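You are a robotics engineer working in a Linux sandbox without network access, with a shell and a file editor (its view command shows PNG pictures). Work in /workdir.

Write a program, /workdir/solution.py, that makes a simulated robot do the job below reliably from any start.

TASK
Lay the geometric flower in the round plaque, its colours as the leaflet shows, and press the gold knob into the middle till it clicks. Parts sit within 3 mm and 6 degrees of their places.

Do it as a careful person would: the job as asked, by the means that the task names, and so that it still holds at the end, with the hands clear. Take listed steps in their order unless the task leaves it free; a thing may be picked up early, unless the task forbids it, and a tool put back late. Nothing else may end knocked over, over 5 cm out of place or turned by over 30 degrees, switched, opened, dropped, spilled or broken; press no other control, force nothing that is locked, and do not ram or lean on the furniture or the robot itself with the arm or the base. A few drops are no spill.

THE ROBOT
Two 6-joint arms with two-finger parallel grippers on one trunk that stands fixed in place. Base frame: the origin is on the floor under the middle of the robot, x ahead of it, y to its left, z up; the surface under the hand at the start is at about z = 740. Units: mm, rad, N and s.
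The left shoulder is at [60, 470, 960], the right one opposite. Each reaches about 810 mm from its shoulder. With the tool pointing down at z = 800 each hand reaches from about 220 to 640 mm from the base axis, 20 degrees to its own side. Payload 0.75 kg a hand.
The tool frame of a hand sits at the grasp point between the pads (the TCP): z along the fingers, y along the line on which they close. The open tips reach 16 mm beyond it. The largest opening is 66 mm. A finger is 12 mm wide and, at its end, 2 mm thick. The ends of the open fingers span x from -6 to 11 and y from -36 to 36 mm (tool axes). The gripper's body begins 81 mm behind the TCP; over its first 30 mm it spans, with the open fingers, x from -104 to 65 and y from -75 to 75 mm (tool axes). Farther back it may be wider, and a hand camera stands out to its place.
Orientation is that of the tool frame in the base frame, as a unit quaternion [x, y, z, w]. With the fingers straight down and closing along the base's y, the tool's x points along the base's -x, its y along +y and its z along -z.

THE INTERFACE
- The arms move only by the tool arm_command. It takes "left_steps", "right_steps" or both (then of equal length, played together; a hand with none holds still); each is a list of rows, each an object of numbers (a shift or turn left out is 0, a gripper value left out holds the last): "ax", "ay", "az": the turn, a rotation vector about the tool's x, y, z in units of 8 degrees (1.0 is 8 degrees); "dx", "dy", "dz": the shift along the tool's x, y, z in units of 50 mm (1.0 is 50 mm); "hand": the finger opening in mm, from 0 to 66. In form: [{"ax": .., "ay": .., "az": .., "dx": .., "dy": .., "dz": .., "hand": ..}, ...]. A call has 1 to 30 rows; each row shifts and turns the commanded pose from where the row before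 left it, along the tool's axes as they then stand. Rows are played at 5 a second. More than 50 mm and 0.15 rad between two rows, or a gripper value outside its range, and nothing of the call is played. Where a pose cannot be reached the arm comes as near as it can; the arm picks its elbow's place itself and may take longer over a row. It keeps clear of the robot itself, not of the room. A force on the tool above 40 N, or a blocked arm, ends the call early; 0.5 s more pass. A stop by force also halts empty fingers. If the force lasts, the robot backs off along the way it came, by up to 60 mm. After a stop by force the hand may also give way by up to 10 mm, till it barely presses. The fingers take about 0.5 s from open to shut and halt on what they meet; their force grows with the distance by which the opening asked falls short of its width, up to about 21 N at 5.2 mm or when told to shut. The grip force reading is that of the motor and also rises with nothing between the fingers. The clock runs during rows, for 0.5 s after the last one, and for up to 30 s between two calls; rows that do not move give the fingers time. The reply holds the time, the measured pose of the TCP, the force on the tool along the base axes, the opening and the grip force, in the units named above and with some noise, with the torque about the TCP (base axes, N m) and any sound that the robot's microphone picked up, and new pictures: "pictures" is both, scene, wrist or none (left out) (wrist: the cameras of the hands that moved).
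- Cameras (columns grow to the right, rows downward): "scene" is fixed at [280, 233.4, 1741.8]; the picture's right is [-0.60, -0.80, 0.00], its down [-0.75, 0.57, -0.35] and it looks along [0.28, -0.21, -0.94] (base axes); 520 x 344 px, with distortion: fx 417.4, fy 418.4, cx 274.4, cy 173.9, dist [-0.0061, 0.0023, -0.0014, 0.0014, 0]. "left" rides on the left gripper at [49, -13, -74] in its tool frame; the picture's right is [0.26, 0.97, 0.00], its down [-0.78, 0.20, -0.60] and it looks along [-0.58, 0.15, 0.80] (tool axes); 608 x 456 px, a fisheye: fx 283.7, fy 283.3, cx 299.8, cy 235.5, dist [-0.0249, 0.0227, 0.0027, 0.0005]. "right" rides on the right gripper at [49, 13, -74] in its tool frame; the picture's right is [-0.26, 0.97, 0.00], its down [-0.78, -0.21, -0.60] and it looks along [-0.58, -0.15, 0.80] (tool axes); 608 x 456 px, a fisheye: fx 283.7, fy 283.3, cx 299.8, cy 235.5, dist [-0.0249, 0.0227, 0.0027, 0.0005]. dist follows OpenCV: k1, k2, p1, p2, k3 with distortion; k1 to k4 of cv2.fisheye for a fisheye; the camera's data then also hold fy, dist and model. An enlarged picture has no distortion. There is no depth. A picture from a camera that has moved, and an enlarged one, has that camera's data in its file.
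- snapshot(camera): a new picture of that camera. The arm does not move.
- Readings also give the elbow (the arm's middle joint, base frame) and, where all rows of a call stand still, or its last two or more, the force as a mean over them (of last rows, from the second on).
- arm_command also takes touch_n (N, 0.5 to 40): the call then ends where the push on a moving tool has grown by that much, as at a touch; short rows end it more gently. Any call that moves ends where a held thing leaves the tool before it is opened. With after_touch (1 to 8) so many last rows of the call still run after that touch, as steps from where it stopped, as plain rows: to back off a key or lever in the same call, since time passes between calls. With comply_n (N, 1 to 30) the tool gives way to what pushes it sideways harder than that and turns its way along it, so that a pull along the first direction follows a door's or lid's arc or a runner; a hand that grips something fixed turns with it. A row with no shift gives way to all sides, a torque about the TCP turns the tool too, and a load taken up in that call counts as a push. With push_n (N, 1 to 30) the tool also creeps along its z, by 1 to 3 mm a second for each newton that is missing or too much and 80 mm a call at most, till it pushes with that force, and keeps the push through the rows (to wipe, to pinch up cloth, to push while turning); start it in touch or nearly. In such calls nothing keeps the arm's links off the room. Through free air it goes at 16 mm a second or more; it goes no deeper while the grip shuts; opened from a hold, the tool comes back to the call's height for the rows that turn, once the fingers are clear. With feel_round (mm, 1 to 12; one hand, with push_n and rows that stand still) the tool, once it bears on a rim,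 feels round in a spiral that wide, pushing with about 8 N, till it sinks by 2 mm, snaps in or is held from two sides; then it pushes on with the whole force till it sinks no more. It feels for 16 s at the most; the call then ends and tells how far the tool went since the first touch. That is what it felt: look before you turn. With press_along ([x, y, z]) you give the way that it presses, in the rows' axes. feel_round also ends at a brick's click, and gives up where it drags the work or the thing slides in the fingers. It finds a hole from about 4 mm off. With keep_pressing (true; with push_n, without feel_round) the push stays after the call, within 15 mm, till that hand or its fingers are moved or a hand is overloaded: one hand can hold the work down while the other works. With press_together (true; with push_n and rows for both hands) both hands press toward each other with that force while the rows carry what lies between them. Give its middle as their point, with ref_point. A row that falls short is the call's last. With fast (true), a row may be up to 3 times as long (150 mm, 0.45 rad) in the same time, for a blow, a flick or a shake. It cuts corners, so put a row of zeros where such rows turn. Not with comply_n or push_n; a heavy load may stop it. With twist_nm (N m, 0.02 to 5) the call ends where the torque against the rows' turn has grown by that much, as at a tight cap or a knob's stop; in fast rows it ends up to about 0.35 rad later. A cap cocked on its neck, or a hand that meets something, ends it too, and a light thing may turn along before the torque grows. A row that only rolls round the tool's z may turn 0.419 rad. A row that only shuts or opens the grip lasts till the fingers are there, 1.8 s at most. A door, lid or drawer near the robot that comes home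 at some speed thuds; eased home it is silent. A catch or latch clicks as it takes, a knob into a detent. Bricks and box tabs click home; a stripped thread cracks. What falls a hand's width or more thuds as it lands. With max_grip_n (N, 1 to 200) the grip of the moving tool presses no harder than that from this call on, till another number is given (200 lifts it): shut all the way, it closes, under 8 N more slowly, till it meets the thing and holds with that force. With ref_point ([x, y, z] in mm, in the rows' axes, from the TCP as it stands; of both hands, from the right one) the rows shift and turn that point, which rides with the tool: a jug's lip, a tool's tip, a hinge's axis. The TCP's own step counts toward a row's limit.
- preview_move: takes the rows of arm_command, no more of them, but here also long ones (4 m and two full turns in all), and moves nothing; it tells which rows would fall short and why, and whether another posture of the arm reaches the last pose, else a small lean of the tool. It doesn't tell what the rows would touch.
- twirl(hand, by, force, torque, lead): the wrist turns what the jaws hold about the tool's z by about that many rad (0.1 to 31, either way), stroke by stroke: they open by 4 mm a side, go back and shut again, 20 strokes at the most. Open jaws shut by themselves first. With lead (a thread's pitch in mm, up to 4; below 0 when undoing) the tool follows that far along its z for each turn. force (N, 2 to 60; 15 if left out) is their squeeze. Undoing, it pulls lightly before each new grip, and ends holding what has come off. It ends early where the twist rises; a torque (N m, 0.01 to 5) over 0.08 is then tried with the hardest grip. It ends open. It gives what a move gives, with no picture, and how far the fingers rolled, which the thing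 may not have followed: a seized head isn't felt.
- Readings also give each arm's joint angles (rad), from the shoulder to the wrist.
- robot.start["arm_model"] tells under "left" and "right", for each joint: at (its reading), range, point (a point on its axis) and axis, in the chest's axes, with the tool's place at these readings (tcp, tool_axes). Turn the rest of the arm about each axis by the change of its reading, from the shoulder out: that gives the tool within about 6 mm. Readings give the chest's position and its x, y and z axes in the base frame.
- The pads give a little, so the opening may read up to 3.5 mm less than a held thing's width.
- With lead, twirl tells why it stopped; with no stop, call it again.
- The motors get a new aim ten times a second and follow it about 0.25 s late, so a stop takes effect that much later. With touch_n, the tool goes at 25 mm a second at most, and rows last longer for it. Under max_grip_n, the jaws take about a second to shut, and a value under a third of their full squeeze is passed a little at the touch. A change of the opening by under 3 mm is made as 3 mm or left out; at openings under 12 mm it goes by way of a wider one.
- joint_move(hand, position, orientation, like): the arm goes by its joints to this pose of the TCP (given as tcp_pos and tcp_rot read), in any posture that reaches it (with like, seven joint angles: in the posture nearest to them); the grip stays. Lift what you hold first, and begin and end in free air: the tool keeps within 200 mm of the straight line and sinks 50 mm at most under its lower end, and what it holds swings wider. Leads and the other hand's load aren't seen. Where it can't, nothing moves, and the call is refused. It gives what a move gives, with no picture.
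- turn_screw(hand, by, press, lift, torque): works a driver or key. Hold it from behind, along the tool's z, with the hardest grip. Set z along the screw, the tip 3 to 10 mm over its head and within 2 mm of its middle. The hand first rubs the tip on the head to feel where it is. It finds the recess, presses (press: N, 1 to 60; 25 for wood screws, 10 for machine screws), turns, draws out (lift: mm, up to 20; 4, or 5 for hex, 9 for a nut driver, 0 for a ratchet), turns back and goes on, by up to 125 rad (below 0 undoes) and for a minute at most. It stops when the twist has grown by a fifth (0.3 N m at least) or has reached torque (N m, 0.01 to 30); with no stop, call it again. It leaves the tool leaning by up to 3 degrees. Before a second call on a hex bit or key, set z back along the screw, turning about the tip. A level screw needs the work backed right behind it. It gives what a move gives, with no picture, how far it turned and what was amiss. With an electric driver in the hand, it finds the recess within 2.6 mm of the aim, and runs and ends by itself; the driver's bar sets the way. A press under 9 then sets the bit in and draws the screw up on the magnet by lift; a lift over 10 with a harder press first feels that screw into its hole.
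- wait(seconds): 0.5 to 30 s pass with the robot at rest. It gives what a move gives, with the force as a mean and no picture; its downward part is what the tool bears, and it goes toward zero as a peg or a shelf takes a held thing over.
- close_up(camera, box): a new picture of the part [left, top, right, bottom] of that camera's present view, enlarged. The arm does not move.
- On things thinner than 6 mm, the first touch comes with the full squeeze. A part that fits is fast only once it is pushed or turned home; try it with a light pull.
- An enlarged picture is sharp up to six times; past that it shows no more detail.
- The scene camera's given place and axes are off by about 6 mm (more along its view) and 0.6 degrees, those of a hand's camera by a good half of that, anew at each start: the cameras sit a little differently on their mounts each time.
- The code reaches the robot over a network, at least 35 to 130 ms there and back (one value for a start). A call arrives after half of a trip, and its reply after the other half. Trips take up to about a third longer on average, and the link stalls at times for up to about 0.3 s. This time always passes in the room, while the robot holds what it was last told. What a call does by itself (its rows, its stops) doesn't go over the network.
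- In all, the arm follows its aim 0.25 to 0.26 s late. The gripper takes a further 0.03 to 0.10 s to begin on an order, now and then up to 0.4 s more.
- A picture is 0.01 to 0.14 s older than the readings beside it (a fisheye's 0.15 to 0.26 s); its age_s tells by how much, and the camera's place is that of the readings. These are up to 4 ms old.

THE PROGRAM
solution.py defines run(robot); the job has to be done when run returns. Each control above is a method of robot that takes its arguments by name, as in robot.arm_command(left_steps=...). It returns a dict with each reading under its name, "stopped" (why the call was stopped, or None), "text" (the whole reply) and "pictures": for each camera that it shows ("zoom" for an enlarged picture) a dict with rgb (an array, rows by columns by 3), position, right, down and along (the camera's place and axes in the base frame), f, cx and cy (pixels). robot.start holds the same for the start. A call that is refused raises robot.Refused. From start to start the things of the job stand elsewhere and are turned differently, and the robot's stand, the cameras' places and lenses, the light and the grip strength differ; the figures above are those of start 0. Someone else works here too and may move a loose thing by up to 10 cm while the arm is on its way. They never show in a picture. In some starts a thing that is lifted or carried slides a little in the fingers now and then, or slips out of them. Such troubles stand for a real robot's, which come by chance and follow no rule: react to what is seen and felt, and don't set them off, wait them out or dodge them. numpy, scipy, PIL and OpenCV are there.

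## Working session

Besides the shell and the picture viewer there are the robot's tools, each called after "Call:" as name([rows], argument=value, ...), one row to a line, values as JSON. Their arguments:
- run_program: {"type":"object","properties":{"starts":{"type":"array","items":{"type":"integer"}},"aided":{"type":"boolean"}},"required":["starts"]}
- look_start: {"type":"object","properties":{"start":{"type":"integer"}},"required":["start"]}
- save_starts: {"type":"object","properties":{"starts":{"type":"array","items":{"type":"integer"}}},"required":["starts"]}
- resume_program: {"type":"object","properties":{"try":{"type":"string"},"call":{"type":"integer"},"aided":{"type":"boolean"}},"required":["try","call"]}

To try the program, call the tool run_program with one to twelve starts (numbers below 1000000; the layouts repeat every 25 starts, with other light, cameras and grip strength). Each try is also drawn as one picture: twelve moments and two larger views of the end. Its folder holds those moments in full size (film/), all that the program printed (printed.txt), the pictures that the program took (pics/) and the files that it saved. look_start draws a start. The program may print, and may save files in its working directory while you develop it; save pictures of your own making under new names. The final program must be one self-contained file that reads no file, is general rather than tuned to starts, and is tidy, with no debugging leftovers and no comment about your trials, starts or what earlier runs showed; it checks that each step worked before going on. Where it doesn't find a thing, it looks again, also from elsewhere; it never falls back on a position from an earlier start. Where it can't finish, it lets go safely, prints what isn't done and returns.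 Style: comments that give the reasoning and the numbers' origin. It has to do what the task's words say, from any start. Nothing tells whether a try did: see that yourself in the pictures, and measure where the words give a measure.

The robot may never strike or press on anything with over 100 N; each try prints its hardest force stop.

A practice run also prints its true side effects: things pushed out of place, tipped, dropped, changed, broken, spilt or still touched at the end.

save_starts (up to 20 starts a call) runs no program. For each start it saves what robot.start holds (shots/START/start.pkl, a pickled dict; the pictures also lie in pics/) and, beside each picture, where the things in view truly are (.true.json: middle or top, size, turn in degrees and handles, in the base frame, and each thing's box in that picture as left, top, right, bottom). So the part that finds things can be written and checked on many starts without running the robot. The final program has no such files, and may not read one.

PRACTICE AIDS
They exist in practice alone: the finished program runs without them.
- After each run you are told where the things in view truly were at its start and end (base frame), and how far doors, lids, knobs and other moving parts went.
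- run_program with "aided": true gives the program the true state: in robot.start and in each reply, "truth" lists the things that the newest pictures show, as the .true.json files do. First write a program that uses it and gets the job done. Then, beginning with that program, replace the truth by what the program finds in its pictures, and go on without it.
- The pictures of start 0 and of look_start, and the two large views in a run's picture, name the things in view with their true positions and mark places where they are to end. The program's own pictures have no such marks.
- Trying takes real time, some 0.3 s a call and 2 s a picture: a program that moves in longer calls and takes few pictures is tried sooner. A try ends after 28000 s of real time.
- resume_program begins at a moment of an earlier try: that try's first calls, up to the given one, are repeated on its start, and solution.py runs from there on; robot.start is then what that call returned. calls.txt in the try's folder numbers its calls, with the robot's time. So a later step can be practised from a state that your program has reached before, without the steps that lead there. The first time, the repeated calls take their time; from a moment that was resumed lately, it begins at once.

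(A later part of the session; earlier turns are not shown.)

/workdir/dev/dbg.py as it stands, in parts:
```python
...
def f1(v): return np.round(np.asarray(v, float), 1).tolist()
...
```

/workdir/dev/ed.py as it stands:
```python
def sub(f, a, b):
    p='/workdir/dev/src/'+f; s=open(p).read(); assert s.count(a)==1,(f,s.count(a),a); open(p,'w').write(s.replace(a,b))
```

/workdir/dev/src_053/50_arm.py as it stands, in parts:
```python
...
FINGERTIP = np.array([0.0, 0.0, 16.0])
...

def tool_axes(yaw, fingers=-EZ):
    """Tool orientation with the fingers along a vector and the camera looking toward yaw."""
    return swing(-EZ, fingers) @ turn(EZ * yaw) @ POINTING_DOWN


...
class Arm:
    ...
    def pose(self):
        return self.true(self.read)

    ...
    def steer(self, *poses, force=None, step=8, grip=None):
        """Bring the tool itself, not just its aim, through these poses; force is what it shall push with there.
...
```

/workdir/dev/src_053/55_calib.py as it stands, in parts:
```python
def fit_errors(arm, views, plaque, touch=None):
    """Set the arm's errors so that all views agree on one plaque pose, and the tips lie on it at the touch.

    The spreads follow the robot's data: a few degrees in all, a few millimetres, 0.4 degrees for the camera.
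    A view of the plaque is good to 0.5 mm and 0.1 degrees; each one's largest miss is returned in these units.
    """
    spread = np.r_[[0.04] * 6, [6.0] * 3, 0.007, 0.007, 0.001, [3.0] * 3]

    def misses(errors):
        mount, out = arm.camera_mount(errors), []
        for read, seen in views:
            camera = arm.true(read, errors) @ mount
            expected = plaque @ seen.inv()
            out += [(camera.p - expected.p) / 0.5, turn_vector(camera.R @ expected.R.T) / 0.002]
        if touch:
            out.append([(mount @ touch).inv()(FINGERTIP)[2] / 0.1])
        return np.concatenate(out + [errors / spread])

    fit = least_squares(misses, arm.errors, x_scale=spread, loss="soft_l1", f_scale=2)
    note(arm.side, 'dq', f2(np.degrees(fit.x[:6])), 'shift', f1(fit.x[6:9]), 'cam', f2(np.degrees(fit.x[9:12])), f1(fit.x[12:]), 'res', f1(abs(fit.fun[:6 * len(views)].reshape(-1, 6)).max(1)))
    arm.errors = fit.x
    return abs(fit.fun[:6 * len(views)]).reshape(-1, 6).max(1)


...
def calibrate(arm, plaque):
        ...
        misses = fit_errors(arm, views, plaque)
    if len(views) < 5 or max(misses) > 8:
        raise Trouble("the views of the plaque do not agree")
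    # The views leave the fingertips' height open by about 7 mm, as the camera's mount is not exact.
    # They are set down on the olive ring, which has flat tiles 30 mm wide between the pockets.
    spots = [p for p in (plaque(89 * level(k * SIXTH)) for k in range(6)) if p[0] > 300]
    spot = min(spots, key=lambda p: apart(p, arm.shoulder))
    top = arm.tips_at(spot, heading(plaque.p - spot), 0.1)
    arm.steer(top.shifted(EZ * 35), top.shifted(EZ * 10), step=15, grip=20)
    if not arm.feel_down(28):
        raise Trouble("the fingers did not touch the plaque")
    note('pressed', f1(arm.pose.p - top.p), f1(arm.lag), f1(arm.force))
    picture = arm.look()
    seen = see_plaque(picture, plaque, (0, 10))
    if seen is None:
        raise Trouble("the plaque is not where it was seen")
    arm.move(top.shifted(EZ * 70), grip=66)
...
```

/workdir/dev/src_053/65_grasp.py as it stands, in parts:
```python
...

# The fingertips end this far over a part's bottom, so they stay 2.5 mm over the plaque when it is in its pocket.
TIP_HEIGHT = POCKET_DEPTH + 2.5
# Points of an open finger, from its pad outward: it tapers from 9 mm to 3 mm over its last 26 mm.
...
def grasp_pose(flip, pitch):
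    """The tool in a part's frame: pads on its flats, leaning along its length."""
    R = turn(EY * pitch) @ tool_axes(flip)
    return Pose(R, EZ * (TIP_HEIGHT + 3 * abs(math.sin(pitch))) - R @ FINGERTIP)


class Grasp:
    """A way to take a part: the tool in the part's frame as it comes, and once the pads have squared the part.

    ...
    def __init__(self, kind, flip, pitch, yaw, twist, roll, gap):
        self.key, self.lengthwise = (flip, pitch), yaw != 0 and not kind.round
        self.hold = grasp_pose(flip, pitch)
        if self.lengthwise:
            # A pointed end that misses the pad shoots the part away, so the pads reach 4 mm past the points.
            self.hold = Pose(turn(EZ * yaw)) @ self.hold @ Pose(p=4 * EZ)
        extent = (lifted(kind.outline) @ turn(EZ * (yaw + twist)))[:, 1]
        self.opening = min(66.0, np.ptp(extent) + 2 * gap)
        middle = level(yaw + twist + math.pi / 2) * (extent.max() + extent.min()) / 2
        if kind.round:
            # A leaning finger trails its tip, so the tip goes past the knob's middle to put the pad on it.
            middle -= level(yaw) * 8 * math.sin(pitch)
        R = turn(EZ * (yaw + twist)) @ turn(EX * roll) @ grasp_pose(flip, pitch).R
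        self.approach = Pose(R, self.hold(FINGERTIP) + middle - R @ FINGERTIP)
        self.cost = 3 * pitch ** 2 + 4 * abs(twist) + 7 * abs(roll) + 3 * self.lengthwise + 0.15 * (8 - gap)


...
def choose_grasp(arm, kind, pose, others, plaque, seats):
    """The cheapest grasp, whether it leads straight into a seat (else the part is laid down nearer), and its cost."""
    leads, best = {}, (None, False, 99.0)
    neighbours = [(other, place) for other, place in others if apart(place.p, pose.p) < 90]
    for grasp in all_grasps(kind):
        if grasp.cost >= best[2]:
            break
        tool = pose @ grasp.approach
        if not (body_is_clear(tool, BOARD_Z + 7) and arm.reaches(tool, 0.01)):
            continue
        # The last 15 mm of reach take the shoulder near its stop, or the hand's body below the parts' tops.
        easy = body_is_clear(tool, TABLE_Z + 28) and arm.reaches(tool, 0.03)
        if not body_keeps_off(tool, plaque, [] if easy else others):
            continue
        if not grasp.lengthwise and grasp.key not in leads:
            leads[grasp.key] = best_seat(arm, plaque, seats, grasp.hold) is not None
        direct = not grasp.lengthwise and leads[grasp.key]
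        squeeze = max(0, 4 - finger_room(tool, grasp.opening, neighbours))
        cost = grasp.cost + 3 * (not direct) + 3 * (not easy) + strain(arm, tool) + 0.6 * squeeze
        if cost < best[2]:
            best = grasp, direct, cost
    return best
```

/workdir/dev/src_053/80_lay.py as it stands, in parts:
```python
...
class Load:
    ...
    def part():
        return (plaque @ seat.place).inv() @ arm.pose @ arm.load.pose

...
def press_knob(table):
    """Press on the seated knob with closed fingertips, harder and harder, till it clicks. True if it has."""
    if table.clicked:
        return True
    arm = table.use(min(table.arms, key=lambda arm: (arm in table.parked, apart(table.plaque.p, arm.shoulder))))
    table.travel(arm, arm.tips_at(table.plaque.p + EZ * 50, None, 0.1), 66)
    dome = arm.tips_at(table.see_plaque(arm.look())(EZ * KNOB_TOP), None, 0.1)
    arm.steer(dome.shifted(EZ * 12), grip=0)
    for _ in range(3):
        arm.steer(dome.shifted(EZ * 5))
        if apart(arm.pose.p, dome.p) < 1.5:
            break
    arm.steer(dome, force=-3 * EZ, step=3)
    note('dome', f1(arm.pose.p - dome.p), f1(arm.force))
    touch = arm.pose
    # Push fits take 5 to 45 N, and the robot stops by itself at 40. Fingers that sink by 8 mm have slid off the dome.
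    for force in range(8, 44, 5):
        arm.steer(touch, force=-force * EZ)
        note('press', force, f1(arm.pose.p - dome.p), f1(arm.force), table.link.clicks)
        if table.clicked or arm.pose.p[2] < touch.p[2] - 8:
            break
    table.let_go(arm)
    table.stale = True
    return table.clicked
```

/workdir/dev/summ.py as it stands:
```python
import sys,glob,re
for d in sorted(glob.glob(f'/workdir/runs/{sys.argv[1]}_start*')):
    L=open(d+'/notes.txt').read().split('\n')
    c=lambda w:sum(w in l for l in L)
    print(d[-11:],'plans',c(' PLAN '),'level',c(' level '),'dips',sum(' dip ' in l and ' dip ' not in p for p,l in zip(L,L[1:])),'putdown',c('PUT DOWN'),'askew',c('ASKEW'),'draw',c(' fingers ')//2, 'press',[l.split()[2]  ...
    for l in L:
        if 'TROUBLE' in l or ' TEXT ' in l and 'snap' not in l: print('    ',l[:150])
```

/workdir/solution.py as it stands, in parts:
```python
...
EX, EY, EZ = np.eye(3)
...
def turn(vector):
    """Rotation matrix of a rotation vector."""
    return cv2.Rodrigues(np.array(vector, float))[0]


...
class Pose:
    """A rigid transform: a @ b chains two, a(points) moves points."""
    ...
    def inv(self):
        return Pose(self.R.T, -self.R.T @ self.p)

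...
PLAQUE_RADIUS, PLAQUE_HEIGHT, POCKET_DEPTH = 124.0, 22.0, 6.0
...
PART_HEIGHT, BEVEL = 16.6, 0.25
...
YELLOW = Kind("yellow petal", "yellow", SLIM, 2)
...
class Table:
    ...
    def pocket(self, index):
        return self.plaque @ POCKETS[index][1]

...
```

```bash
cd /workdir/dev; python3 - <<'E'
from ed import sub
sub('50_arm.py','''def tool_axes(yaw, fingers=-EZ):''','''def tip_corners(opening):
    """The corners of the fingers' ends in the tool's frame, from its data. A leaning hand touches with one of them."""
    return FINGERTIP + [(x, side * (opening / 2 + 2), 0) for x in (-6, 11) for side in (-1, 1)]


def tool_axes(yaw, fingers=-EZ):''')
sub('55_calib.py','''def fit_errors(arm, views, plaque, touch=None):
    """Set the arm's errors so that all views agree on one plaque pose, and the tips lie on it at the touch.''','''TOUCH_OPENING = 20  # both fingertips fit on one tile, and the camera sees between them


def fit_errors(arm, views, plaque, touch=None):
    """Set the arm's errors so that all views agree on one plaque pose, and a fingertip lies on it at the touch.''')
sub('55_calib.py','''(mount @ touch).inv()(FINGERTIP)[2] / 0.1''','''(mount @ touch).inv()(tip_corners(TOUCH_OPENING))[:, 2].min() / 0.1''')
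sub('55_calib.py','step=15, grip=20)','step=15, grip=TOUCH_OPENING)')
sub('65_grasp.py','''so they stay 2.5 mm over the plaque when it is in its pocket.
TIP_HEIGHT = POCKET_DEPTH + 2.5''','''so they stay 3 mm over the plaque when it is in its pocket.
TIP_HEIGHT = POCKET_DEPTH + 3''')
sub('65_grasp.py','''    """The tool in a part's frame: pads on its flats, leaning along its length."""
    R = turn(EY * pitch) @ tool_axes(flip)
    return Pose(R, EZ * (TIP_HEIGHT + 3 * abs(math.sin(pitch))) - R @ FINGERTIP)''','''    """The tool in a part's frame: pads on its flats, leaning along its length.

    A lean lowers a corner of the fingertips. They rise to make up for it, while they still cover 4 mm of the part.
    """
    R = turn(EY * pitch) @ tool_axes(flip)
    dip = ((FINGERTIP - tip_corners(0)) @ R[2]).max()
    return Pose(R, EZ * min(TIP_HEIGHT + dip, PART_HEIGHT - 4) - R @ FINGERTIP)''')
sub('65_grasp.py','''        extent = (lifted''','''        self.can_seat = not self.lengthwise and self.hold(tip_corners(0))[:, 2].min() > POCKET_DEPTH
        extent = (lifted''')
sub('65_grasp.py','if not grasp.lengthwise and grasp.key not in leads:','if grasp.can_seat and grasp.key not in leads:')
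sub('65_grasp.py','direct = not grasp.lengthwise and leads','direct = grasp.can_seat and leads')
sub('80_lay.py','''    touch = arm.pose
''','')
sub('80_lay.py','''    for force in range(8, 44, 5):
        arm.steer(touch, force=-force * EZ)''','''    for force in range(8, 60, 4):
        arm.steer(arm.pose, force=-force * EZ)''')
sub('80_lay.py','if table.clicked or arm.pose.p[2] < touch.p[2] - 8:','if table.clicked or arm.force[2] > 37 or arm.pose.p[2] < dome.p[2] - 8:')
E
python3 build.py clean; awk 'length>120' ../solution.py; python3 und.py; python3 build.py 99 dbg.py; python3 - <<'E'
from S import *
for fl in (0,math.pi):
  for p in (-56,-40,-36,-32,-20,-8,0,8,20,40):
    g=Grasp(YELLOW,fl,math.radians(p),0,0,0,8); print(round(fl),p,f1(g.hold(FINGERTIP)),f1(g.hold(tip_corners(0))[:,2].min()),g.can_seat)
E
```

```text
undefined set() | unknown attrs {'DOME', 'RING', 'BALL'} | unused ['run']
0 -56 [0.0, 0.0, 12.6] 3.5 False
0 -40 [0.0, 0.0, 12.6] 5.5 False
0 -36 [0.0, 0.0, 12.6] 6.1 True
0 -32 [0.0, 0.0, 12.6] 6.8 True
0 -20 [0.0, 0.0, 12.6] 8.8 True
0 -8 [0.0, 0.0, 10.5] 9.0 True
0 0 [0.0, 0.0, 9.0] 9.0 True
0 8 [0.0, 0.0, 9.8] 9.0 True
0 20 [0.0, 0.0, 11.1] 9.0 True
0 40 [0.0, 0.0, 12.6] 8.7 True
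3 -56 [0.0, 0.0, 12.6] 7.6 True
3 -40 [0.0, 0.0, 12.6] 8.7 True
3 -36 [0.0, 0.0, 12.5] 9.0 True
3 -32 [0.0, 0.0, 12.2] 9.0 True
3 -20 [0.0, 0.0, 11.1] 9.0 True
3 -8 [0.0, 0.0, 9.8] 9.0 True
3 0 [0.0, 0.0, 9.0] 9.0 True
3 8 [0.0, 0.0, 10.5] 9.0 True
3 20 [0.0, 0.0, 12.6] 8.8 True
3 40 [0.0, 0.0, 12.6] 5.5 False
```

Call:
run_program(starts=[133,121,122,127,105,135,109,123,111,114,115,116])

```text
start 133: the program ran to its end; ended at 1374 s after 893 calls; force stops 1, the hardest at 41 N; side effects: none; picture: runs/054_start133/film.png
truly, at the start (base frame, mm): round plaque middle [583.0, -59.0, 751.0], turned 96.0 degrees; yellow petal middle [528.0, 269.0, 754.0], turned 7.0 degrees; teal petal middle [528.0, 205.0, 754.0], turned -5.0 degrees; yellow petal middle [614.0, 269.0, 754.0], turned -8.0 degrees; teal petal middle [528.0, 141.0, 754.0], turned 3.0 degrees; yellow petal middle [682.0, 111.0, 754.0], turned -18.0 degrees; teal petal middle [656.0, 186.0, 754.0], turned 156.0 degrees; blue petal middle [477.0, -415.0, 753.0], turned -118.0 degrees; green petal middle [587.0, -421.0, 753.0], turned -13.0 degrees; blue petal middle [592.0, -239.0, 754.0], turned 99.0 degrees; green petal middle [629.0, -333.0, 754.0], turned 74.0 degrees; blue petal middle [673.0, -426.0, 752.0], turned -178.0 degrees; green petal middle [507.0, -233.0, 754.0], turned 11.0 degrees; gold knob middle [681.0, 290.0, 756.0], turned 43.0 degrees; wide petal board middle [598.0, -315.0, 743.0], turned -90.0 degrees
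truly, at the end (base frame, mm): round plaque middle [571.0, -59.0, 751.0], turned 97.0 degrees; yellow petal middle [611.0, -28.0, 765.0], turned -142.0 degrees; teal petal middle [617.0, -79.0, 765.0], turned 157.0 degrees; yellow petal middle [576.0, -110.0, 765.0], turned -85.0 degrees; teal petal middle [528.0, -90.0, 765.0], turned 37.0 degrees; yellow petal middle [522.0, -38.0, 765.0], turned 157.0 degrees; teal petal middle [564.0, -7.0, 765.0], turned -84.0 degrees; blue petal middle [622.0, -129.0, 765.0], turned -53.0 degrees; green petal middle [517.0, 11.0, 765.0], turned 127.0 degrees; blue petal middle [605.0, 22.0, 764.0], turned 67.0 degrees; green petal middle [535.0, -140.0, 765.0], turned -113.0 degrees; blue petal middle [483.0, -69.0, 765.0], turned -173.0 degrees; green petal middle [657.0, -49.0, 765.0], turned 7.0 degrees; gold knob middle [571.0, -59.0, 767.0], turned -22.0 degrees
Looking again: a hand fell short of its way
   STOPPED 117 stopped in row 2 (left hand): the held thing left the tool; the comman
Looking again: stopped in row 2 (left hand): the held thing left the tool; the commanded pose is now the measured one
Looking again: a blue petal did not come between the fingers
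Looking again: a blue petal did not come between the fingers
Looking again: a blue petal is not where it was seen
   STOPPED 524 stopped in row 6 (right hand): the force on the tool passed its limit 
Looking again: stopped in row 6 (right hand): the force on the tool passed its limit at 41 N (the readings are from after the stop); the commanded pose is now the measured one
The flower is laid and the knob has clicked.
calls 893 t 1372.0

start 121: the program ran to its end; ended at 1195 s after 726 calls; force stops 0; side effects: none; picture: runs/054_start121/film.png
truly, at the start (base frame, mm): round plaque middle [586.0, -50.0, 751.0], turned -89.0 degrees; yellow petal middle [480.0, 268.0, 754.0], turned 7.0 degrees; teal petal middle [481.0, 204.0, 754.0], turned -5.0 degrees; yellow petal middle [551.0, 304.0, 754.0], turned 175.0 degrees; teal petal middle [481.0, 140.0, 754.0], turned 3.0 degrees; yellow petal middle [674.0, 234.0, 752.0], turned -87.0 degrees; teal petal middle [562.0, 189.0, 754.0], turned -17.0 degrees; blue petal middle [511.0, -234.0, 754.0], turned -84.0 degrees; green petal middle [669.0, -294.0, 753.0], turned -58.0 degrees; blue petal middle [589.0, -251.0, 754.0], turned -8.0 degrees; green petal middle [503.0, -379.0, 754.0], turned 3.0 degrees; blue petal middle [645.0, -376.0, 754.0], turned 119.0 degrees; green petal middle [502.0, -316.0, 754.0], turned -175.0 degrees; gold knob middle [650.0, 112.0, 756.0], turned 128.0 degrees; slim petal board middle [551.0, 205.0, 743.0], turned -90.0 degrees; wide petal board middle [548.0, -315.0, 743.0], turned -90.0 degrees
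truly, at the end (base frame, mm): round plaque middle [570.0, -46.0, 751.0], turned -91.0 degrees; yellow petal middle [569.0, -97.0, 765.0], turned -91.0 degrees; teal petal middle [614.0, -72.0, 765.0], turned -32.0 degrees; yellow petal middle [615.0, -20.0, 765.0], turned -150.0 degrees; teal petal middle [524.0, -71.0, 765.0], turned -150.0 degrees; yellow petal middle [525.0, -18.0, 765.0], turned 149.0 degrees; teal petal middle [571.0, 6.0, 765.0], turned -91.0 degrees; blue petal middle [615.0, 30.0, 765.0], turned 59.0 degrees; green petal middle [524.0, -120.0, 765.0], turned -121.0 degrees; blue petal middle [612.0, -122.0, 765.0], turned -61.0 degrees; green petal middle [528.0, 31.0, 765.0], turned 119.0 degrees; blue petal middle [483.0, -44.0, 765.0], turned 179.0 degrees; green petal middle [657.0, -47.0, 765.0], turned -1.0 degrees; gold knob middle [570.0, -46.0, 767.0], turned -177.0 degrees; wide petal board middle [548.0, -315.0, 743.0], turned -90.0 degrees
Looking again: a yellow petal has been turned
Looking again: a yellow petal has been turned
Looking again: a yellow petal is not where it was seen
The flower is laid and the knob has clicked.
calls 726 t 1193.3

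start 122: the program ran to its end; ended at 842 s after 564 calls; force stops 0; side effects: none; picture: runs/054_start122/film.png
truly, at the start (base frame, mm): round plaque middle [574.0, 52.0, 751.0], turned 90.0 degrees; yellow petal middle [474.0, 371.0, 754.0], turned 10.0 degrees; teal petal middle [478.0, 307.0, 754.0], turned -2.0 degrees; yellow petal middle [650.0, 402.0, 754.0], turned 57.0 degrees; teal petal middle [482.0, 243.0, 754.0], turned 6.0 degrees; yellow petal middle [537.0, 347.0, 754.0], turned -75.0 degrees; teal petal middle [640.0, 332.0, 754.0], turned 154.0 degrees; blue petal middle [506.0, -128.0, 754.0], turned 86.0 degrees; green petal middle [503.0, -215.0, 754.0], turned 175.0 degrees; blue petal middle [630.0, -134.0, 754.0], turned 15.0 degrees; green petal middle [490.0, -327.0, 752.0], turned 143.0 degrees; blue petal middle [564.0, -288.0, 754.0], turned -81.0 degrees; green petal middle [640.0, -276.0, 754.0], turned -18.0 degrees; gold knob middle [636.0, 252.0, 756.0], turned -156.0 degrees; slim petal board middle [548.0, 311.0, 743.0], turned -87.0 degrees; wide petal board middle [548.0, -215.0, 743.0], turned -90.0 degrees
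truly, at the end (base frame, mm): round plaque middle [553.0, 50.0, 751.0], turned 93.0 degrees; yellow petal middle [555.0, -3.0, 765.0], turned -87.0 degrees; teal petal middle [599.0, 26.0, 765.0], turned -28.0 degrees; yellow petal middle [506.0, 73.0, 765.0], turned 153.0 degrees; teal petal middle [509.0, 21.0, 765.0], turned -146.0 degrees; yellow petal middle [596.0, 78.0, 765.0], turned -146.0 degrees; teal petal middle [550.0, 101.0, 765.0], turned 93.0 degrees; blue petal middle [466.0, 44.0, 765.0], turned -177.0 degrees; green petal middle [505.0, 123.0, 765.0], turned 123.0 degrees; blue petal middle [592.0, 127.0, 765.0], turned 63.0 degrees; green petal middle [640.0, 54.0, 765.0], turned 3.0 degrees; blue petal middle [601.0, -24.0, 765.0], turned -57.0 degrees; green petal middle [513.0, -28.0, 765.0], turned -117.0 degrees; gold knob middle [553.0, 50.0, 767.0], turned -168.0 degrees; slim petal board middle [548.0, 312.0, 743.0], turned -87.0 degrees
The flower is laid and the knob has clicked.
calls 564 t 840.8

start 127: the program ran to its end; ended at 903 s after 587 calls; force stops 0; side effects: none; picture: runs/054_start127/film.png
truly, at the start (base frame, mm): round plaque middle [523.0, 111.0, 751.0], turned -92.0 degrees; yellow petal middle [470.0, 438.0, 754.0], turned 9.0 degrees; teal petal middle [472.0, 374.0, 754.0], turned -3.0 degrees; yellow petal middle [647.0, 386.0, 754.0], turned -88.0 degrees; teal petal middle [474.0, 310.0, 754.0], turned 5.0 degrees; yellow petal middle [586.0, 361.0, 754.0], turned 101.0 degrees; teal petal middle [657.0, 462.0, 754.0], turned -35.0 degrees; blue petal middle [620.0, -82.0, 754.0], turned -161.0 degrees; green petal middle [522.0, -92.0, 754.0], turned 88.0 degrees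; blue petal middle [425.0, -259.0, 752.0], turned -27.0 degrees; green petal middle [550.0, -240.0, 754.0], turned 170.0 degrees; blue petal middle [676.0, -230.0, 753.0], turned 175.0 degrees; green petal middle [594.0, -173.0, 754.0], turned 5.0 degrees; gold knob middle [648.0, 302.0, 756.0], turned 126.0 degrees; wide petal board middle [553.0, -173.0, 743.0], turned -89.0 degrees
truly, at the end (base frame, mm): round plaque middle [516.0, 110.0, 751.0], turned -87.0 degrees; yellow petal middle [518.0, 58.0, 765.0], turned -87.0 degrees; teal petal middle [561.0, 87.0, 765.0], turned -28.0 degrees; yellow petal middle [469.0, 134.0, 765.0], turned 153.0 degrees; teal petal middle [471.0, 82.0, 765.0], turned 33.0 degrees; yellow petal middle [559.0, 138.0, 765.0], turned 33.0 degrees; teal petal middle [513.0, 162.0, 765.0], turned 94.0 degrees; blue petal middle [555.0, 188.0, 765.0], turned 63.0 degrees; green petal middle [467.0, 184.0, 765.0], turned 123.0 degrees; blue petal middle [428.0, 105.0, 765.0], turned -177.0 degrees; green petal middle [475.0, 33.0, 765.0], turned -117.0 degrees; blue petal middle [563.0, 36.0, 765.0], turned -57.0 degrees; green petal middle [602.0, 115.0, 765.0], turned 3.0 degrees; gold knob middle [516.0, 110.0, 767.0], turned 98.0 degrees; slim petal board middle [542.0, 376.0, 743.0], turned -88.0 degrees
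The flower is laid and the knob has clicked.
calls 587 t 901.5

start 105: the program ran to its end; ended at 900 s after 553 calls; force stops 0; side effects: none; picture: runs/054_start105/film.png
truly, at the start (base frame, mm): round plaque middle [558.0, -55.0, 751.0], turned -90.0 degrees; yellow petal middle [485.0, 189.0, 754.0], turned -106.0 degrees; teal petal middle [375.0, 299.0, 748.0], turned 86.0 degrees; yellow petal middle [658.0, 313.0, 752.0], turned -176.0 degrees; teal petal middle [486.0, 132.0, 754.0], turned 6.0 degrees; yellow petal middle [656.0, 113.0, 754.0], turned -154.0 degrees; teal petal middle [556.0, 310.0, 752.0], turned 3.0 degrees; blue petal middle [478.0, -231.0, 754.0], turned -62.0 degrees; green petal middle [479.0, -321.0, 754.0], turned -174.0 degrees; blue petal middle [556.0, -233.0, 754.0], turned 0.0 degrees; green petal middle [461.0, -409.0, 754.0], turned -84.0 degrees; blue petal middle [655.0, -388.0, 754.0], turned 34.0 degrees; green petal middle [589.0, -315.0, 754.0], turned 4.0 degrees; gold knob middle [628.0, 240.0, 756.0], turned 52.0 degrees; slim petal board middle [552.0, 200.0, 743.0], turned -87.0 degrees; wide petal board middle [548.0, -315.0, 743.0], turned -90.0 degrees
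truly, at the end (base frame, mm): round plaque middle [531.0, -51.0, 751.0], turned -93.0 degrees; yellow petal middle [528.0, -102.0, 765.0], turned 86.0 degrees; teal petal middle [574.0, -79.0, 765.0], turned -34.0 degrees; yellow petal middle [577.0, -27.0, 765.0], turned -152.0 degrees; teal petal middle [534.0, 1.0, 765.0], turned -93.0 degrees; yellow petal middle [487.0, -22.0, 765.0], turned 146.0 degrees; teal petal middle [485.0, -74.0, 765.0], turned -153.0 degrees; blue petal middle [579.0, 22.0, 765.0], turned 57.0 degrees; green petal middle [491.0, 27.0, 765.0], turned 117.0 degrees; blue petal middle [571.0, -128.0, 765.0], turned -63.0 degrees; green petal middle [618.0, -56.0, 765.0], turned -3.0 degrees; blue petal middle [444.0, -46.0, 765.0], turned 177.0 degrees; green petal middle [483.0, -124.0, 765.0], turned -123.0 degrees; gold knob middle [531.0, -51.0, 767.0], turned 42.0 degrees; wide petal board middle [548.0, -315.0, 743.0], turned -90.0 degrees
The flower is laid and the knob has clicked.
calls 553 t 898.4

start 135: the program ran to its end; ended at 885 s after 548 calls; force stops 0; side effects: none; picture: runs/054_start135/film.png
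truly, at the start (base frame, mm): round plaque middle [558.0, 45.0, 751.0], turned -93.0 degrees; yellow petal middle [477.0, 364.0, 754.0], turned 9.0 degrees; teal petal middle [478.0, 300.0, 754.0], turned -3.0 degrees; yellow petal middle [546.0, 363.0, 754.0], turned -100.0 degrees; teal petal middle [480.0, 236.0, 754.0], turned 5.0 degrees; yellow petal middle [626.0, 223.0, 754.0], turned 122.0 degrees; teal petal middle [564.0, 302.0, 754.0], turned 6.0 degrees; blue petal middle [503.0, -151.0, 754.0], turned 7.0 degrees; green petal middle [514.0, -284.0, 754.0], turned 175.0 degrees; blue petal middle [657.0, -173.0, 754.0], turned 111.0 degrees; green petal middle [436.0, -320.0, 753.0], turned -168.0 degrees; blue petal middle [629.0, -328.0, 752.0], turned 163.0 degrees; green petal middle [490.0, -207.0, 754.0], turned 170.0 degrees; gold knob middle [629.0, 314.0, 756.0], turned 175.0 degrees; wide petal board middle [548.0, -215.0, 743.0], turned -90.0 degrees; slim petal board middle [548.0, 301.0, 743.0], turned -88.0 degrees
truly, at the end (base frame, mm): round plaque middle [540.0, 44.0, 751.0], turned -90.0 degrees; yellow petal middle [539.0, -8.0, 765.0], turned -90.0 degrees; teal petal middle [584.0, 18.0, 765.0], turned -32.0 degrees; yellow petal middle [585.0, 70.0, 765.0], turned -149.0 degrees; teal petal middle [494.0, 18.0, 765.0], turned 30.0 degrees; yellow petal middle [495.0, 71.0, 765.0], turned -31.0 degrees; teal petal middle [540.0, 96.0, 765.0], turned -90.0 degrees; blue petal middle [583.0, -32.0, 765.0], turned -60.0 degrees; green petal middle [497.0, 121.0, 765.0], turned 120.0 degrees; blue petal middle [584.0, 119.0, 765.0], turned 60.0 degrees; green petal middle [627.0, 44.0, 765.0], turned 0.0 degrees; blue petal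 middle [452.0, 44.0, 765.0], turned 180.0 degrees; green petal middle [495.0, -31.0, 765.0], turned -121.0 degrees; gold knob middle [540.0, 44.0, 767.0], turned 146.0 degrees
The flower is laid and the knob has clicked.
calls 548 t 883.3

start 109: the program ran to its end; ended at 845 s after 554 calls; force stops 0; side effects: none; picture: runs/054_start109/film.png
truly, at the start (base frame, mm): round plaque middle [558.0, 45.0, 751.0], turned -90.0 degrees; yellow petal middle [472.0, 364.0, 754.0], turned 10.0 degrees; teal petal middle [476.0, 300.0, 754.0], turned -2.0 degrees; yellow petal middle [563.0, 247.0, 754.0], turned 121.0 degrees; teal petal middle [479.0, 236.0, 754.0], turned 6.0 degrees; yellow petal middle [634.0, 303.0, 754.0], turned 126.0 degrees; teal petal middle [553.0, 353.0, 754.0], turned 93.0 degrees; blue petal middle [659.0, -330.0, 752.0], turned 105.0 degrees; green petal middle [530.0, -250.0, 754.0], turned -168.0 degrees; blue petal middle [594.0, -175.0, 754.0], turned 134.0 degrees; green petal middle [509.0, -128.0, 754.0], turned -55.0 degrees; blue petal middle [420.0, -315.0, 752.0], turned 4.0 degrees; green petal middle [628.0, -250.0, 754.0], turned 162.0 degrees; gold knob middle [627.0, 416.0, 754.0], turned 67.0 degrees; slim petal board middle [546.0, 304.0, 743.0], turned -87.0 degrees
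truly, at the end (base frame, mm): round plaque middle [550.0, 43.0, 751.0], turned -89.0 degrees; yellow petal middle [551.0, -9.0, 765.0], turned -89.0 degrees; teal petal middle [595.0, 18.0, 764.0], turned -29.0 degrees; yellow petal middle [594.0, 70.0, 765.0], turned 31.0 degrees; teal petal middle [505.0, 17.0, 765.0], turned -149.0 degrees; yellow petal middle [504.0, 68.0, 765.0], turned -29.0 degrees; teal petal middle [549.0, 95.0, 765.0], turned -89.0 degrees; blue petal middle [592.0, 119.0, 765.0], turned 61.0 degrees; green petal middle [637.0, 45.0, 765.0], turned 1.0 degrees; blue petal middle [462.0, 41.0, 765.0], turned -179.0 degrees; green petal middle [504.0, 118.0, 764.0], turned 121.0 degrees; blue petal middle [595.0, -31.0, 764.0], turned -59.0 degrees; green petal middle [507.0, -34.0, 765.0], turned -119.0 degrees; gold knob middle [550.0, 43.0, 767.0], turned 39.0 degrees; slim petal board middle [546.0, 304.0, 743.0], turned -87.0 degrees
The flower is laid and the knob has clicked.
calls 554 t 843.2

start 123: the program ran to its end; ended at 890 s after 585 calls; force stops 0; side effects: none; picture: runs/054_start123/film.png
truly, at the start (base frame, mm): round plaque middle [558.0, 45.0, 751.0], turned -90.0 degrees; yellow petal middle [381.0, 402.0, 748.0], turned 166.0 degrees; teal petal middle [478.0, 305.0, 754.0], turned -5.0 degrees; yellow petal middle [621.0, 359.0, 754.0], turned -7.0 degrees; teal petal middle [478.0, 241.0, 754.0], turned 3.0 degrees; yellow petal middle [511.0, 412.0, 753.0], turned 161.0 degrees; teal petal middle [578.0, 300.0, 754.0], turned 177.0 degrees; blue petal middle [498.0, -126.0, 754.0], turned 155.0 degrees; green petal middle [499.0, -213.0, 754.0], turned 177.0 degrees;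 blue petal middle [631.0, -156.0, 754.0], turned 0.0 degrees; green petal middle [502.0, -277.0, 754.0], turned 5.0 degrees; blue petal middle [674.0, -306.0, 752.0], turned 136.0 degrees; green petal middle [615.0, -218.0, 754.0], turned 173.0 degrees; gold knob middle [563.0, 198.0, 755.0], turned -171.0 degrees; slim petal board middle [548.0, 305.0, 743.0], turned -90.0 degrees
truly, at the end (base frame, mm): round plaque middle [550.0, 44.0, 751.0], turned -91.0 degrees; yellow petal middle [548.0, -8.0, 765.0], turned 89.0 degrees; teal petal middle [593.0, 17.0, 765.0], turned -32.0 degrees; yellow petal middle [504.0, 71.0, 765.0], turned -32.0 degrees; teal petal middle [504.0, 18.0, 764.0], turned -150.0 degrees; yellow petal middle [594.0, 69.0, 764.0], turned 29.0 degrees; teal petal middle [550.0, 96.0, 764.0], turned 89.0 degrees; blue petal middle [592.0, -33.0, 765.0], turned -61.0 degrees; green petal middle [504.0, -32.0, 765.0], turned -121.0 degrees; blue petal middle [594.0, 119.0, 765.0], turned 59.0 degrees; green petal middle [636.0, 43.0, 765.0], turned -1.0 degrees; blue petal middle [461.0, 45.0, 765.0], turned 179.0 degrees; green petal middle [506.0, 120.0, 765.0], turned 119.0 degrees; gold knob middle [550.0, 44.0, 767.0], turned -137.0 degrees
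The flower is laid and the knob has clicked.
calls 585 t 888.9

start 111: the program ran to its end; ended at 880 s after 567 calls; force stops 0; side effects: none; picture: runs/054_start111/film.png
truly, at the start (base frame, mm): round plaque middle [561.0, -17.0, 751.0], turned -92.0 degrees; yellow petal middle [478.0, 319.0, 754.0], turned 7.0 degrees; teal petal middle [478.0, 255.0, 754.0], turned -5.0 degrees; yellow petal middle [624.0, 295.0, 754.0], turned -179.0 degrees; teal petal middle [386.0, 347.0, 748.0], turned -65.0 degrees; yellow petal middle [519.0, 204.0, 754.0], turned 156.0 degrees; teal petal middle [564.0, 255.0, 754.0], turned 4.0 degrees; blue petal middle [571.0, -349.0, 754.0], turned 90.0 degrees; green petal middle [501.0, -288.0, 754.0], turned -107.0 degrees; blue petal middle [657.0, -242.0, 754.0], turned 113.0 degrees; green petal middle [421.0, -345.0, 752.0], turned 68.0 degrees; blue petal middle [499.0, -369.0, 754.0], turned -90.0 degrees; green petal middle [678.0, -334.0, 752.0], turned 131.0 degrees; gold knob middle [645.0, 205.0, 756.0], turned -97.0 degrees; wide petal board middle [549.0, -266.0, 743.0], turned -91.0 degrees
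truly, at the end (base frame, mm): round plaque middle [553.0, -17.0, 751.0], turned -94.0 degrees; yellow petal middle [549.0, -68.0, 765.0], turned -95.0 degrees; teal petal middle [505.0, -40.0, 765.0], turned 27.0 degrees; yellow petal middle [509.0, 12.0, 765.0], turned 146.0 degrees; teal petal middle [595.0, -46.0, 765.0], turned 145.0 degrees; yellow petal middle [598.0, 6.0, 765.0], turned -153.0 degrees; teal petal middle [556.0, 35.0, 765.0], turned -94.0 degrees; blue petal middle [465.0, -11.0, 765.0], turned 176.0 degrees; green petal middle [513.0, 62.0, 765.0], turned 116.0 degrees; blue petal middle [591.0, -96.0, 765.0], turned -64.0 degrees; green petal middle [503.0, -90.0, 765.0], turned -124.0 degrees; blue petal middle [601.0, 56.0, 764.0], turned 56.0 degrees; green petal middle [639.0, -23.0, 765.0], turned -4.0 degrees; gold knob middle [553.0, -17.0, 767.0], turned -112.0 degrees; wide petal board middle [548.0, -267.0, 743.0], turned -91.0 degrees
The flower is laid and the knob has clicked.
calls 567 t 879.0

start 114: the program ran to its end; ended at 912 s after 596 calls; force stops 0; side effects: none; picture: runs/054_start114/film.png
truly, at the start (base frame, mm): round plaque middle [547.0, 45.0, 751.0], turned -90.0 degrees; yellow petal middle [478.0, 369.0, 754.0], turned 7.0 degrees; teal petal middle [478.0, 305.0, 754.0], turned -5.0 degrees; yellow petal middle [645.0, 351.0, 754.0], turned 167.0 degrees; teal petal middle [478.0, 241.0, 754.0], turned 3.0 degrees; yellow petal middle [585.0, 252.0, 754.0], turned -130.0 degrees; teal petal middle [633.0, 415.0, 752.0], turned -138.0 degrees; blue petal middle [505.0, -140.0, 754.0], turned -58.0 degrees; green petal middle [508.0, -226.0, 754.0], turned -178.0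 degrees; blue petal middle [650.0, -161.0, 754.0], turned -56.0 degrees; green petal middle [452.0, -292.0, 754.0], turned 1.0 degrees; blue petal middle [563.0, -293.0, 754.0], turned 55.0 degrees; green petal middle [671.0, -286.0, 754.0], turned 114.0 degrees; gold knob middle [673.0, 274.0, 754.0], turned 165.0 degrees; wide petal board middle [552.0, -221.0, 743.0], turned -83.0 degrees; slim petal board middle [548.0, 305.0, 743.0], turned -90.0 degrees
truly, at the end (base frame, mm): round plaque middle [535.0, 45.0, 751.0], turned -88.0 degrees; yellow petal middle [536.0, -7.0, 765.0], turned -88.0 degrees; teal petal middle [579.0, 21.0, 765.0], turned -29.0 degrees; yellow petal middle [488.0, 69.0, 765.0], turned 151.0 degrees; teal petal middle [490.0, 17.0, 765.0], turned -147.0 degrees; yellow petal middle [578.0, 72.0, 765.0], turned -148.0 degrees; teal petal middle [532.0, 96.0, 765.0], turned 93.0 degrees; blue petal middle [581.0, -30.0, 765.0], turned -58.0 degrees; green petal middle [487.0, 119.0, 765.0], turned 122.0 degrees; blue petal middle [447.0, 41.0, 765.0], turned -178.0 degrees; green petal middle [621.0, 48.0, 765.0], turned 2.0 degrees; blue petal middle [575.0, 122.0, 765.0], turned 62.0 degrees; green petal middle [493.0, -33.0, 765.0], turned -118.0 degrees; gold knob middle [535.0, 45.0, 767.0], turned 166.0 degrees
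The flower is laid and the knob has clicked.
calls 596 t 910.7

start 115: the program ran to its end; ended at 1061 s after 653 calls; force stops 0; side effects: none; picture: runs/054_start115/film.png
truly, at the start (base frame, mm): round plaque middle [540.0, 0.0, 751.0], turned 175.0 degrees; yellow petal middle [478.0, 319.0, 754.0], turned 7.0 degrees; teal petal middle [478.0, 255.0, 754.0], turned -5.0 degrees; yellow petal middle [579.0, 303.0, 754.0], turned -41.0 degrees; teal petal middle [478.0, 191.0, 754.0], turned 3.0 degrees; yellow petal middle [564.0, 191.0, 754.0], turned -2.0 degrees; teal petal middle [639.0, 320.0, 754.0], turned 80.0 degrees; blue petal middle [512.0, -197.0, 754.0], turned 120.0 degrees; green petal middle [497.0, -267.0, 754.0], turned 175.0 degrees; blue petal middle [587.0, -371.0, 754.0], turned -141.0 degrees; green petal middle [461.0, -361.0, 754.0], turned -150.0 degrees; blue petal middle [660.0, -221.0, 754.0], turned -11.0 degrees; green petal middle [583.0, -268.0, 754.0], turned 4.0 degrees; gold knob middle [632.0, 201.0, 756.0], turned 34.0 degrees; slim petal board middle [548.0, 255.0, 743.0], turned -90.0 degrees; wide petal board middle [542.0, -267.0, 743.0], turned -90.0 degrees
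truly, at the end (base frame, mm): round plaque middle [530.0, -3.0, 751.0], turned 168.0 degrees; yellow petal middle [545.0, -52.0, 765.0], turned -73.0 degrees; teal petal middle [579.0, -14.0, 765.0], turned 168.0 degrees; yellow petal middle [563.0, 35.0, 765.0], turned 50.0 degrees; teal petal middle [495.0, -42.0, 765.0], turned -132.0 degrees; yellow petal middle [478.0, 7.0, 765.0], turned -12.0 degrees; teal petal middle [513.0, 46.0, 765.0], turned -72.0 degrees; blue petal middle [594.0, -61.0, 765.0], turned -42.0 degrees; green petal middle [464.0, 54.0, 765.0], turned 138.0 degrees; blue petal middle [547.0, 82.0, 765.0], turned 78.0 degrees; green petal middle [612.0, 24.0, 765.0], turned 18.0 degrees; blue petal middle [447.0, -31.0, 765.0], turned -162.0 degrees; green petal middle [511.0, -89.0, 765.0], turned -102.0 degrees; gold knob middle [530.0, -3.0, 767.0], turned -16.0 degrees; wide petal board middle [539.0, -266.0, 743.0], turned -89.0 degrees
Looking again: a blue petal did not come between the fingers
Looking again: a blue petal did not come between the fingers
Looking again: a blue petal did not come between the fingers
The flower is laid and the knob has clicked.
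calls 653 t 1059.5

start 116: the program ran to its end; ended at 875 s after 554 calls; force stops 0; side effects: none; picture: runs/054_start116/film.png
truly, at the start (base frame, mm): round plaque middle [543.0, -48.0, 751.0], turned -88.0 degrees; yellow petal middle [387.0, 326.0, 748.0], turned 123.0 degrees; teal petal middle [478.0, 205.0, 754.0], turned -5.0 degrees; yellow petal middle [481.0, 310.0, 753.0], turned 170.0 degrees; teal petal middle [478.0, 141.0, 754.0], turned 3.0 degrees; yellow petal middle [577.0, 152.0, 754.0], turned -26.0 degrees; teal petal middle [564.0, 205.0, 754.0], turned 4.0 degrees; blue petal middle [512.0, -284.0, 754.0], turned 88.0 degrees; green petal middle [673.0, -272.0, 753.0], turned -179.0 degrees; blue petal middle [460.0, -254.0, 754.0], turned -86.0 degrees; green petal middle [421.0, -370.0, 753.0], turned -25.0 degrees; blue petal middle [543.0, -356.0, 754.0], turned -20.0 degrees; green petal middle [675.0, -407.0, 752.0], turned 120.0 degrees; gold knob middle [659.0, 213.0, 756.0], turned 108.0 degrees; wide petal board middle [548.0, -315.0, 743.0], turned -90.0 degrees; slim petal board middle [548.0, 205.0, 743.0], turned -90.0 degrees
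truly, at the end (base frame, mm): round plaque middle [530.0, -48.0, 751.0], turned -91.0 degrees; yellow petal middle [528.0, -99.0, 765.0], turned -92.0 degrees; teal petal middle [573.0, -74.0, 765.0], turned 149.0 degrees; yellow petal middle [574.0, -23.0, 765.0], turned -150.0 degrees; teal petal middle [483.0, -73.0, 765.0], turned -151.0 degrees; yellow petal middle [484.0, -20.0, 765.0], turned -31.0 degrees; teal petal middle [530.0, 4.0, 765.0], turned -91.0 degrees; blue petal middle [571.0, -124.0, 765.0], turned -61.0 degrees; green petal middle [484.0, -123.0, 765.0], turned -121.0 degrees; blue petal middle [575.0, 28.0, 765.0], turned 59.0 degrees; green petal middle [487.0, 29.0, 765.0], turned 119.0 degrees; blue petal middle [442.0, -45.0, 765.0], turned 178.0 degrees; green petal middle [616.0, -50.0, 765.0], turned -1.0 degrees; gold knob middle [530.0, -48.0, 767.0], turned 98.0 degrees; wide petal board middle [548.0, -315.0, 743.0], turned -90.0 degrees
The flower is laid and the knob has clicked.
calls 554 t 872.9
```

```bash
cd /workdir/dev; python3 summ.py 054 | grep -v TROUBLE; python3 hstat.py 054 | head -22; for s in 115 121; do echo == $s; grep -E "PLAN|pick err|width|TROUBLE|PUT DOWN|ASKEW|STOPPED|LAY" ../runs/054_start$s/notes.txt | grep -B5 -A4 TROUBLE | cut -c1-150; done
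```

```text
54_start105 plans 14 level 13 dips 13 putdown 1 askew 0 draw 2 press ['16']
54_start109 plans 13 level 15 dips 15 putdown 0 askew 0 draw 2 press ['20']
54_start111 plans 14 level 14 dips 14 putdown 1 askew 0 draw 2 press ['24']
54_start114 plans 15 level 16 dips 16 putdown 2 askew 0 draw 2 press ['16']
54_start115 plans 17 level 14 dips 14 putdown 1 askew 0 draw 4 press ['12']
54_start116 plans 14 level 14 dips 14 putdown 1 askew 0 draw 2 press ['12']
54_start121 plans 20 level 14 dips 17 putdown 3 askew 0 draw 2 press ['20']
54_start122 plans 13 level 15 dips 15 putdown 0 askew 0 draw 2 press ['16']
54_start123 plans 15 level 13 dips 16 putdown 2 askew 0 draw 2 press ['12']
54_start127 plans 14 level 13 dips 13 putdown 1 askew 0 draw 3 press ['8']
54_start133 plans 23 level 22 dips 23 putdown 5 askew 1 draw 3 press ['12']
     89 TEXT ["left hand out of reach, approached as far as the arm can: row 1 (row 1: the arm would meet the robot's body; short by 3.0 mm and 0.0 rad)"] 
54_start135 plans 14 level 13 dips 14 putdown 1 askew 0 draw 2 press ['8']
164
corner
  -9..2 n=4 tries=2.25 put=1.00 trouble=0.00 level=-1.7 corner=1.3
  2..3 n=1 tries=3.00 put=1.00 trouble=0.00 level=nan corner=2.9
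  3..4 n=4 tries=2.00 put=0.25 trouble=0.00 level=-4.0 corner=3.2
  4..5 n=16 tries=1.19 put=0.00 trouble=0.00 level=-4.6 corner=4.5
  5..6 n=16 tries=1.00 put=0.00 trouble=0.00 level=-5.7 corner=5.5
  6..7 n=28 tries=1.04 put=0.00 trouble=0.00 level=-6.1 corner=6.5
  7..8 n=54 tries=1.06 put=0.00 trouble=0.00 level=-6.5 corner=7.4
  8..9 n=27 tries=1.04 put=0.00 trouble=0.00 level=-6.5 corner=8.4
  9..10 n=9 tries=1.00 put=0.00 trouble=0.00 level=-6.4 corner=9.3
  10..12 n=4 tries=1.25 put=0.25 trouble=0.00 level=-7.0 corner=10.9
  12..14 n=1 tries=1.00 put=0.00 trouble=0.00 level=-5.9 corner=13.9
mid
  -9..5 n=6 tries=1.50 put=0.17 trouble=0.00 level=-4.2 corner=4.0
  5..6 n=6 tries=1.33 put=0.17 trouble=0.00 level=-4.3 corner=4.6
  6..7 n=24 tries=1.21 put=0.12 trouble=0.00 level=-5.4 corner=5.3
  7..8 n=35 tries=1.06 put=0.00 trouble=0.00 level=-6.1 corner=6.8
  8..9 n=35 tries=1.11 put=0.03 trouble=0.00 level=-6.4 corner=7.7
  9..10 n=29 tries=1.07 put=0.00 trouble=0.00 level=-6.3 corner=7.3
  10..11 n=12 tries=1.08 put=0.00 trouble=0.00 level=-6.3 corner=7.8
  11..12 n=10 tries=1.00 put=0.00 trouble=0.00 level=-6.5 corner=7.4
== 115
302 width 35.0
320 PLAN blue petal pocket 8 direct True lengthwise False [3.14, -0.56] cost 2.5 opening 51.9
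326 pick err [-2.4, -1.4, -5.7]
327 pick err [0.2, 0.1, -0.5]
329 width 0.0
329 TROUBLE a blue petal did not come between the fingers 
341 PLAN blue petal pocket 8 direct True lengthwise False [3.14, -0.56] cost 3.1 opening 53.7
347 pick err [-0.8, 0.5, -1.1]
349 width 0.0
349 TROUBLE a blue petal did not come between the fingers 
361 PLAN blue petal pocket 8 direct True lengthwise False [3.14, -0.56] cost 2.4 opening 51.9
367 pick err [-1.0, 0.1, -1.3]
369 width 0.0
369 TROUBLE a blue petal did not come between the fingers 
382 PLAN blue petal pocket 8 direct False lengthwise False [0.0, -0.7] cost 4.7 opening 51.9
388 pick err [0.9, 0.4, 1.4]
390 width 34.7
391 PUT DOWN [380.0, -270.0, 740.0] right for right
== 121
504 PUT DOWN [355.0, 245.0, 740.0] left for left
513 PLAN gold knob pocket 12 direct True lengthwise False [0.0, 0.0] cost 0.0 opening 44.0
518 pick err [0.2, -0.3, 0.4]
520 width 26.5
563 PLAN yellow petal pocket 2 direct True lengthwise False [0.0, 0.0] cost 0.5 opening 34.0
566 TROUBLE a yellow petal has been turned 
580 PLAN yellow petal pocket 2 direct True lengthwise False [0.0, 0.0] cost 0.5 opening 34.0
583 TROUBLE a yellow petal has been turned 
613 PLAN yellow petal pocket 2 direct True lengthwise False [0.0, 0.0] cost 0.5 opening 34.0
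616 TROUBLE a yellow petal is not where it was seen 
648 PLAN yellow petal pocket 2 direct True lengthwise False [3.14, 0.0] cost 1.4 opening 34.0
653 pick err [0.1, 0.2, 0.1]
655 width 23.9/workdir/dev/hstat.py:34: RuntimeWarning: Mean of empty slice
  if len(r): print(f'  {lo}..{hi} n={len(r)} tries={r[:,4].mean():.2f} put={r[:,5].mean():.2f} trouble={r[:,6].mean():.2f} level={np.nanmean(r[:,7]):.1f} corner={r[:,0].mean():.1f}')
```

```bash
cd /workdir/dev; s=133; grep -E "PLAN|pick err|width|TROUBLE|PUT DOWN|ASKEW|STOPPED|LAY|TEXT|DRAW|fingers|slide" ../runs/054_start$s/notes.txt | grep -B7 -A1 TROUBLE | cut -c1-260
```

```text
83 slide 121.6 [[412.8, 62.2, 759.5], [429.8, -125.1, 756.8]] [([36.8, 6.1, 14.0], [16.4, -8.6, 12.0]), ([26.4, -6.8, 13.5], [12.6, 3.7, 8.9])]
84 slide 143.9 [[390.1, 68.1, 759.3], [409.5, -118.8, 757.1]] [([39.3, 6.1, 13.9], [17.1, -9.3, 11.6]), ([29.6, -7.3, 13.8], [12.4, 1.5, 9.8])]
85 slide 167.8 [[367.3, 73.5, 760.5], [386.5, -110.1, 757.7]] [([41.2, 5.8, 15.1], [15.4, -7.6, 12.8]), ([30.9, -5.1, 14.3], [12.1, 2.0, 10.5])]
86 slide 190.1 [[345.1, 77.5, 760.7], [364.8, -105.6, 758.5]] [([43.9, 4.9, 15.3], [15.2, -5.5, 14.3]), ([33.8, -6.2, 15.1], [10.4, 0.7, 8.1])]
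87 slide 211.0 [[324.0, 82.5, 760.6], [345.5, -100.3, 759.3]] [([47.1, 3.3, 15.2], [17.2, -6.7, 17.1]), ([38.7, -8.0, 16.0], [10.5, -3.0, 13.7])]
88 slide 232.3 [[302.6, 88.2, 760.5], [325.9, -94.6, 759.2]] [([49.6, 2.1, 15.2], [17.9, -5.6, 15.9]), ([43.8, -9.7, 15.9], [11.9, -3.3, 13.3])]
89 TEXT ["left hand out of reach, approached as far as the arm can: row 1 (row 1: the arm would meet the robot's body; short by 3.0 mm and 0.0 rad)"] ['stopped', 'text', 'time_s', 'chest position', 'chest axes', 'pictures']
89 TROUBLE a hand fell short of its way 
103 DRAW [350.3, 9.2, 762.0] 38.9 goal [366.5, 5.0, 762.0] 35.7
106 PLAN yellow petal pocket 4 direct True lengthwise False [0.0, -0.07] cost 0.0 opening 41.0
112 pick err [-15.3, -8.4, -6.8]
113 pick err [-14.1, -8.7, -6.8]
114 pick err [-14.0, -8.6, -6.7]
115 pick err [-13.9, -8.5, -6.6]
117 STOPPED stopped in row 2 (left hand): the held thing left the tool; the commanded pose is now the measured one
117 TROUBLE stopped in row 2 (left hand): the held thing left the tool; the commanded pose is now the measured one 
126 DRAW [350.3, 9.2, 762.0] 38.9 goal [366.5, 5.0, 762.0] 35.7
--
411 DRAW [347.5, 7.8, 762.0] 38.9 goal [366.5, 5.0, 762.0] 35.7
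415 PLAN blue petal pocket 6 direct True lengthwise False [0.0, -0.35] cost 0.4 opening 51.9
421 pick err [-6.5, 12.1, -6.3]
422 pick err [-7.4, 13.7, -6.6]
423 pick err [-7.6, 14.2, -6.4]
424 pick err [-7.1, 13.7, -6.1]
426 width 16.1
426 TROUBLE a blue petal did not come between the fingers 
437 DRAW [350.0, 9.5, 762.0] 39.0 goal [366.5, 5.0, 762.0] 35.7
440 PLAN blue petal pocket 6 direct True lengthwise False [0.0, -0.35] cost 0.5 opening 51.9
446 pick err [-20.8, 28.1, -13.2]
447 pick err [-15.7, 21.9, -11.5]
448 pick err [-16.6, 21.5, -13.6]
449 pick err [-16.6, 21.4, -13.1]
451 width 0.0
451 TROUBLE a blue petal did not come between the fingers 
461 DRAW [350.0, 9.5, 762.0] 39.0 goal [366.5, 5.0, 762.0] 35.7
464 PLAN blue petal pocket 10 direct True lengthwise False [3.14, 0.28] cost 0.7 opening 51.9
468 TROUBLE a blue petal is not where it was seen 
479 DRAW [350.0, 9.5, 762.0] 39.0 goal [366.5, 5.0, 762.0] 35.7
485 ASKEW blue petal [463.6, -407.9, 755.0] 92.1 19.4
494 width 16.0
495 LAY FLAT [405.0, -395.0, 748.0] 0.75 [-137.0, 0.0, -167.8] -22.6
516 DRAW [350.0, 9.5, 762.0] 39.0 goal [366.5, 5.0, 762.0] 35.7
519 PLAN blue petal pocket 10 direct True lengthwise False [3.14, 0.0] cost 0.5 opening 51.9
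524 STOPPED stopped in row 6 (right hand): the force on the tool passed its limit at 41 N (the readings are from after the stop); the commanded pose is now the measured one
524 TROUBLE stopped in row 6 (right hand): the force on the tool passed its limit at 41 N (the readings are from after the stop); the commanded pose is now the measured one 
534 DRAW [350.0, 9.5, 762.0] 39.0 goal [366.5, 5.0, 762.0] 35.7
```

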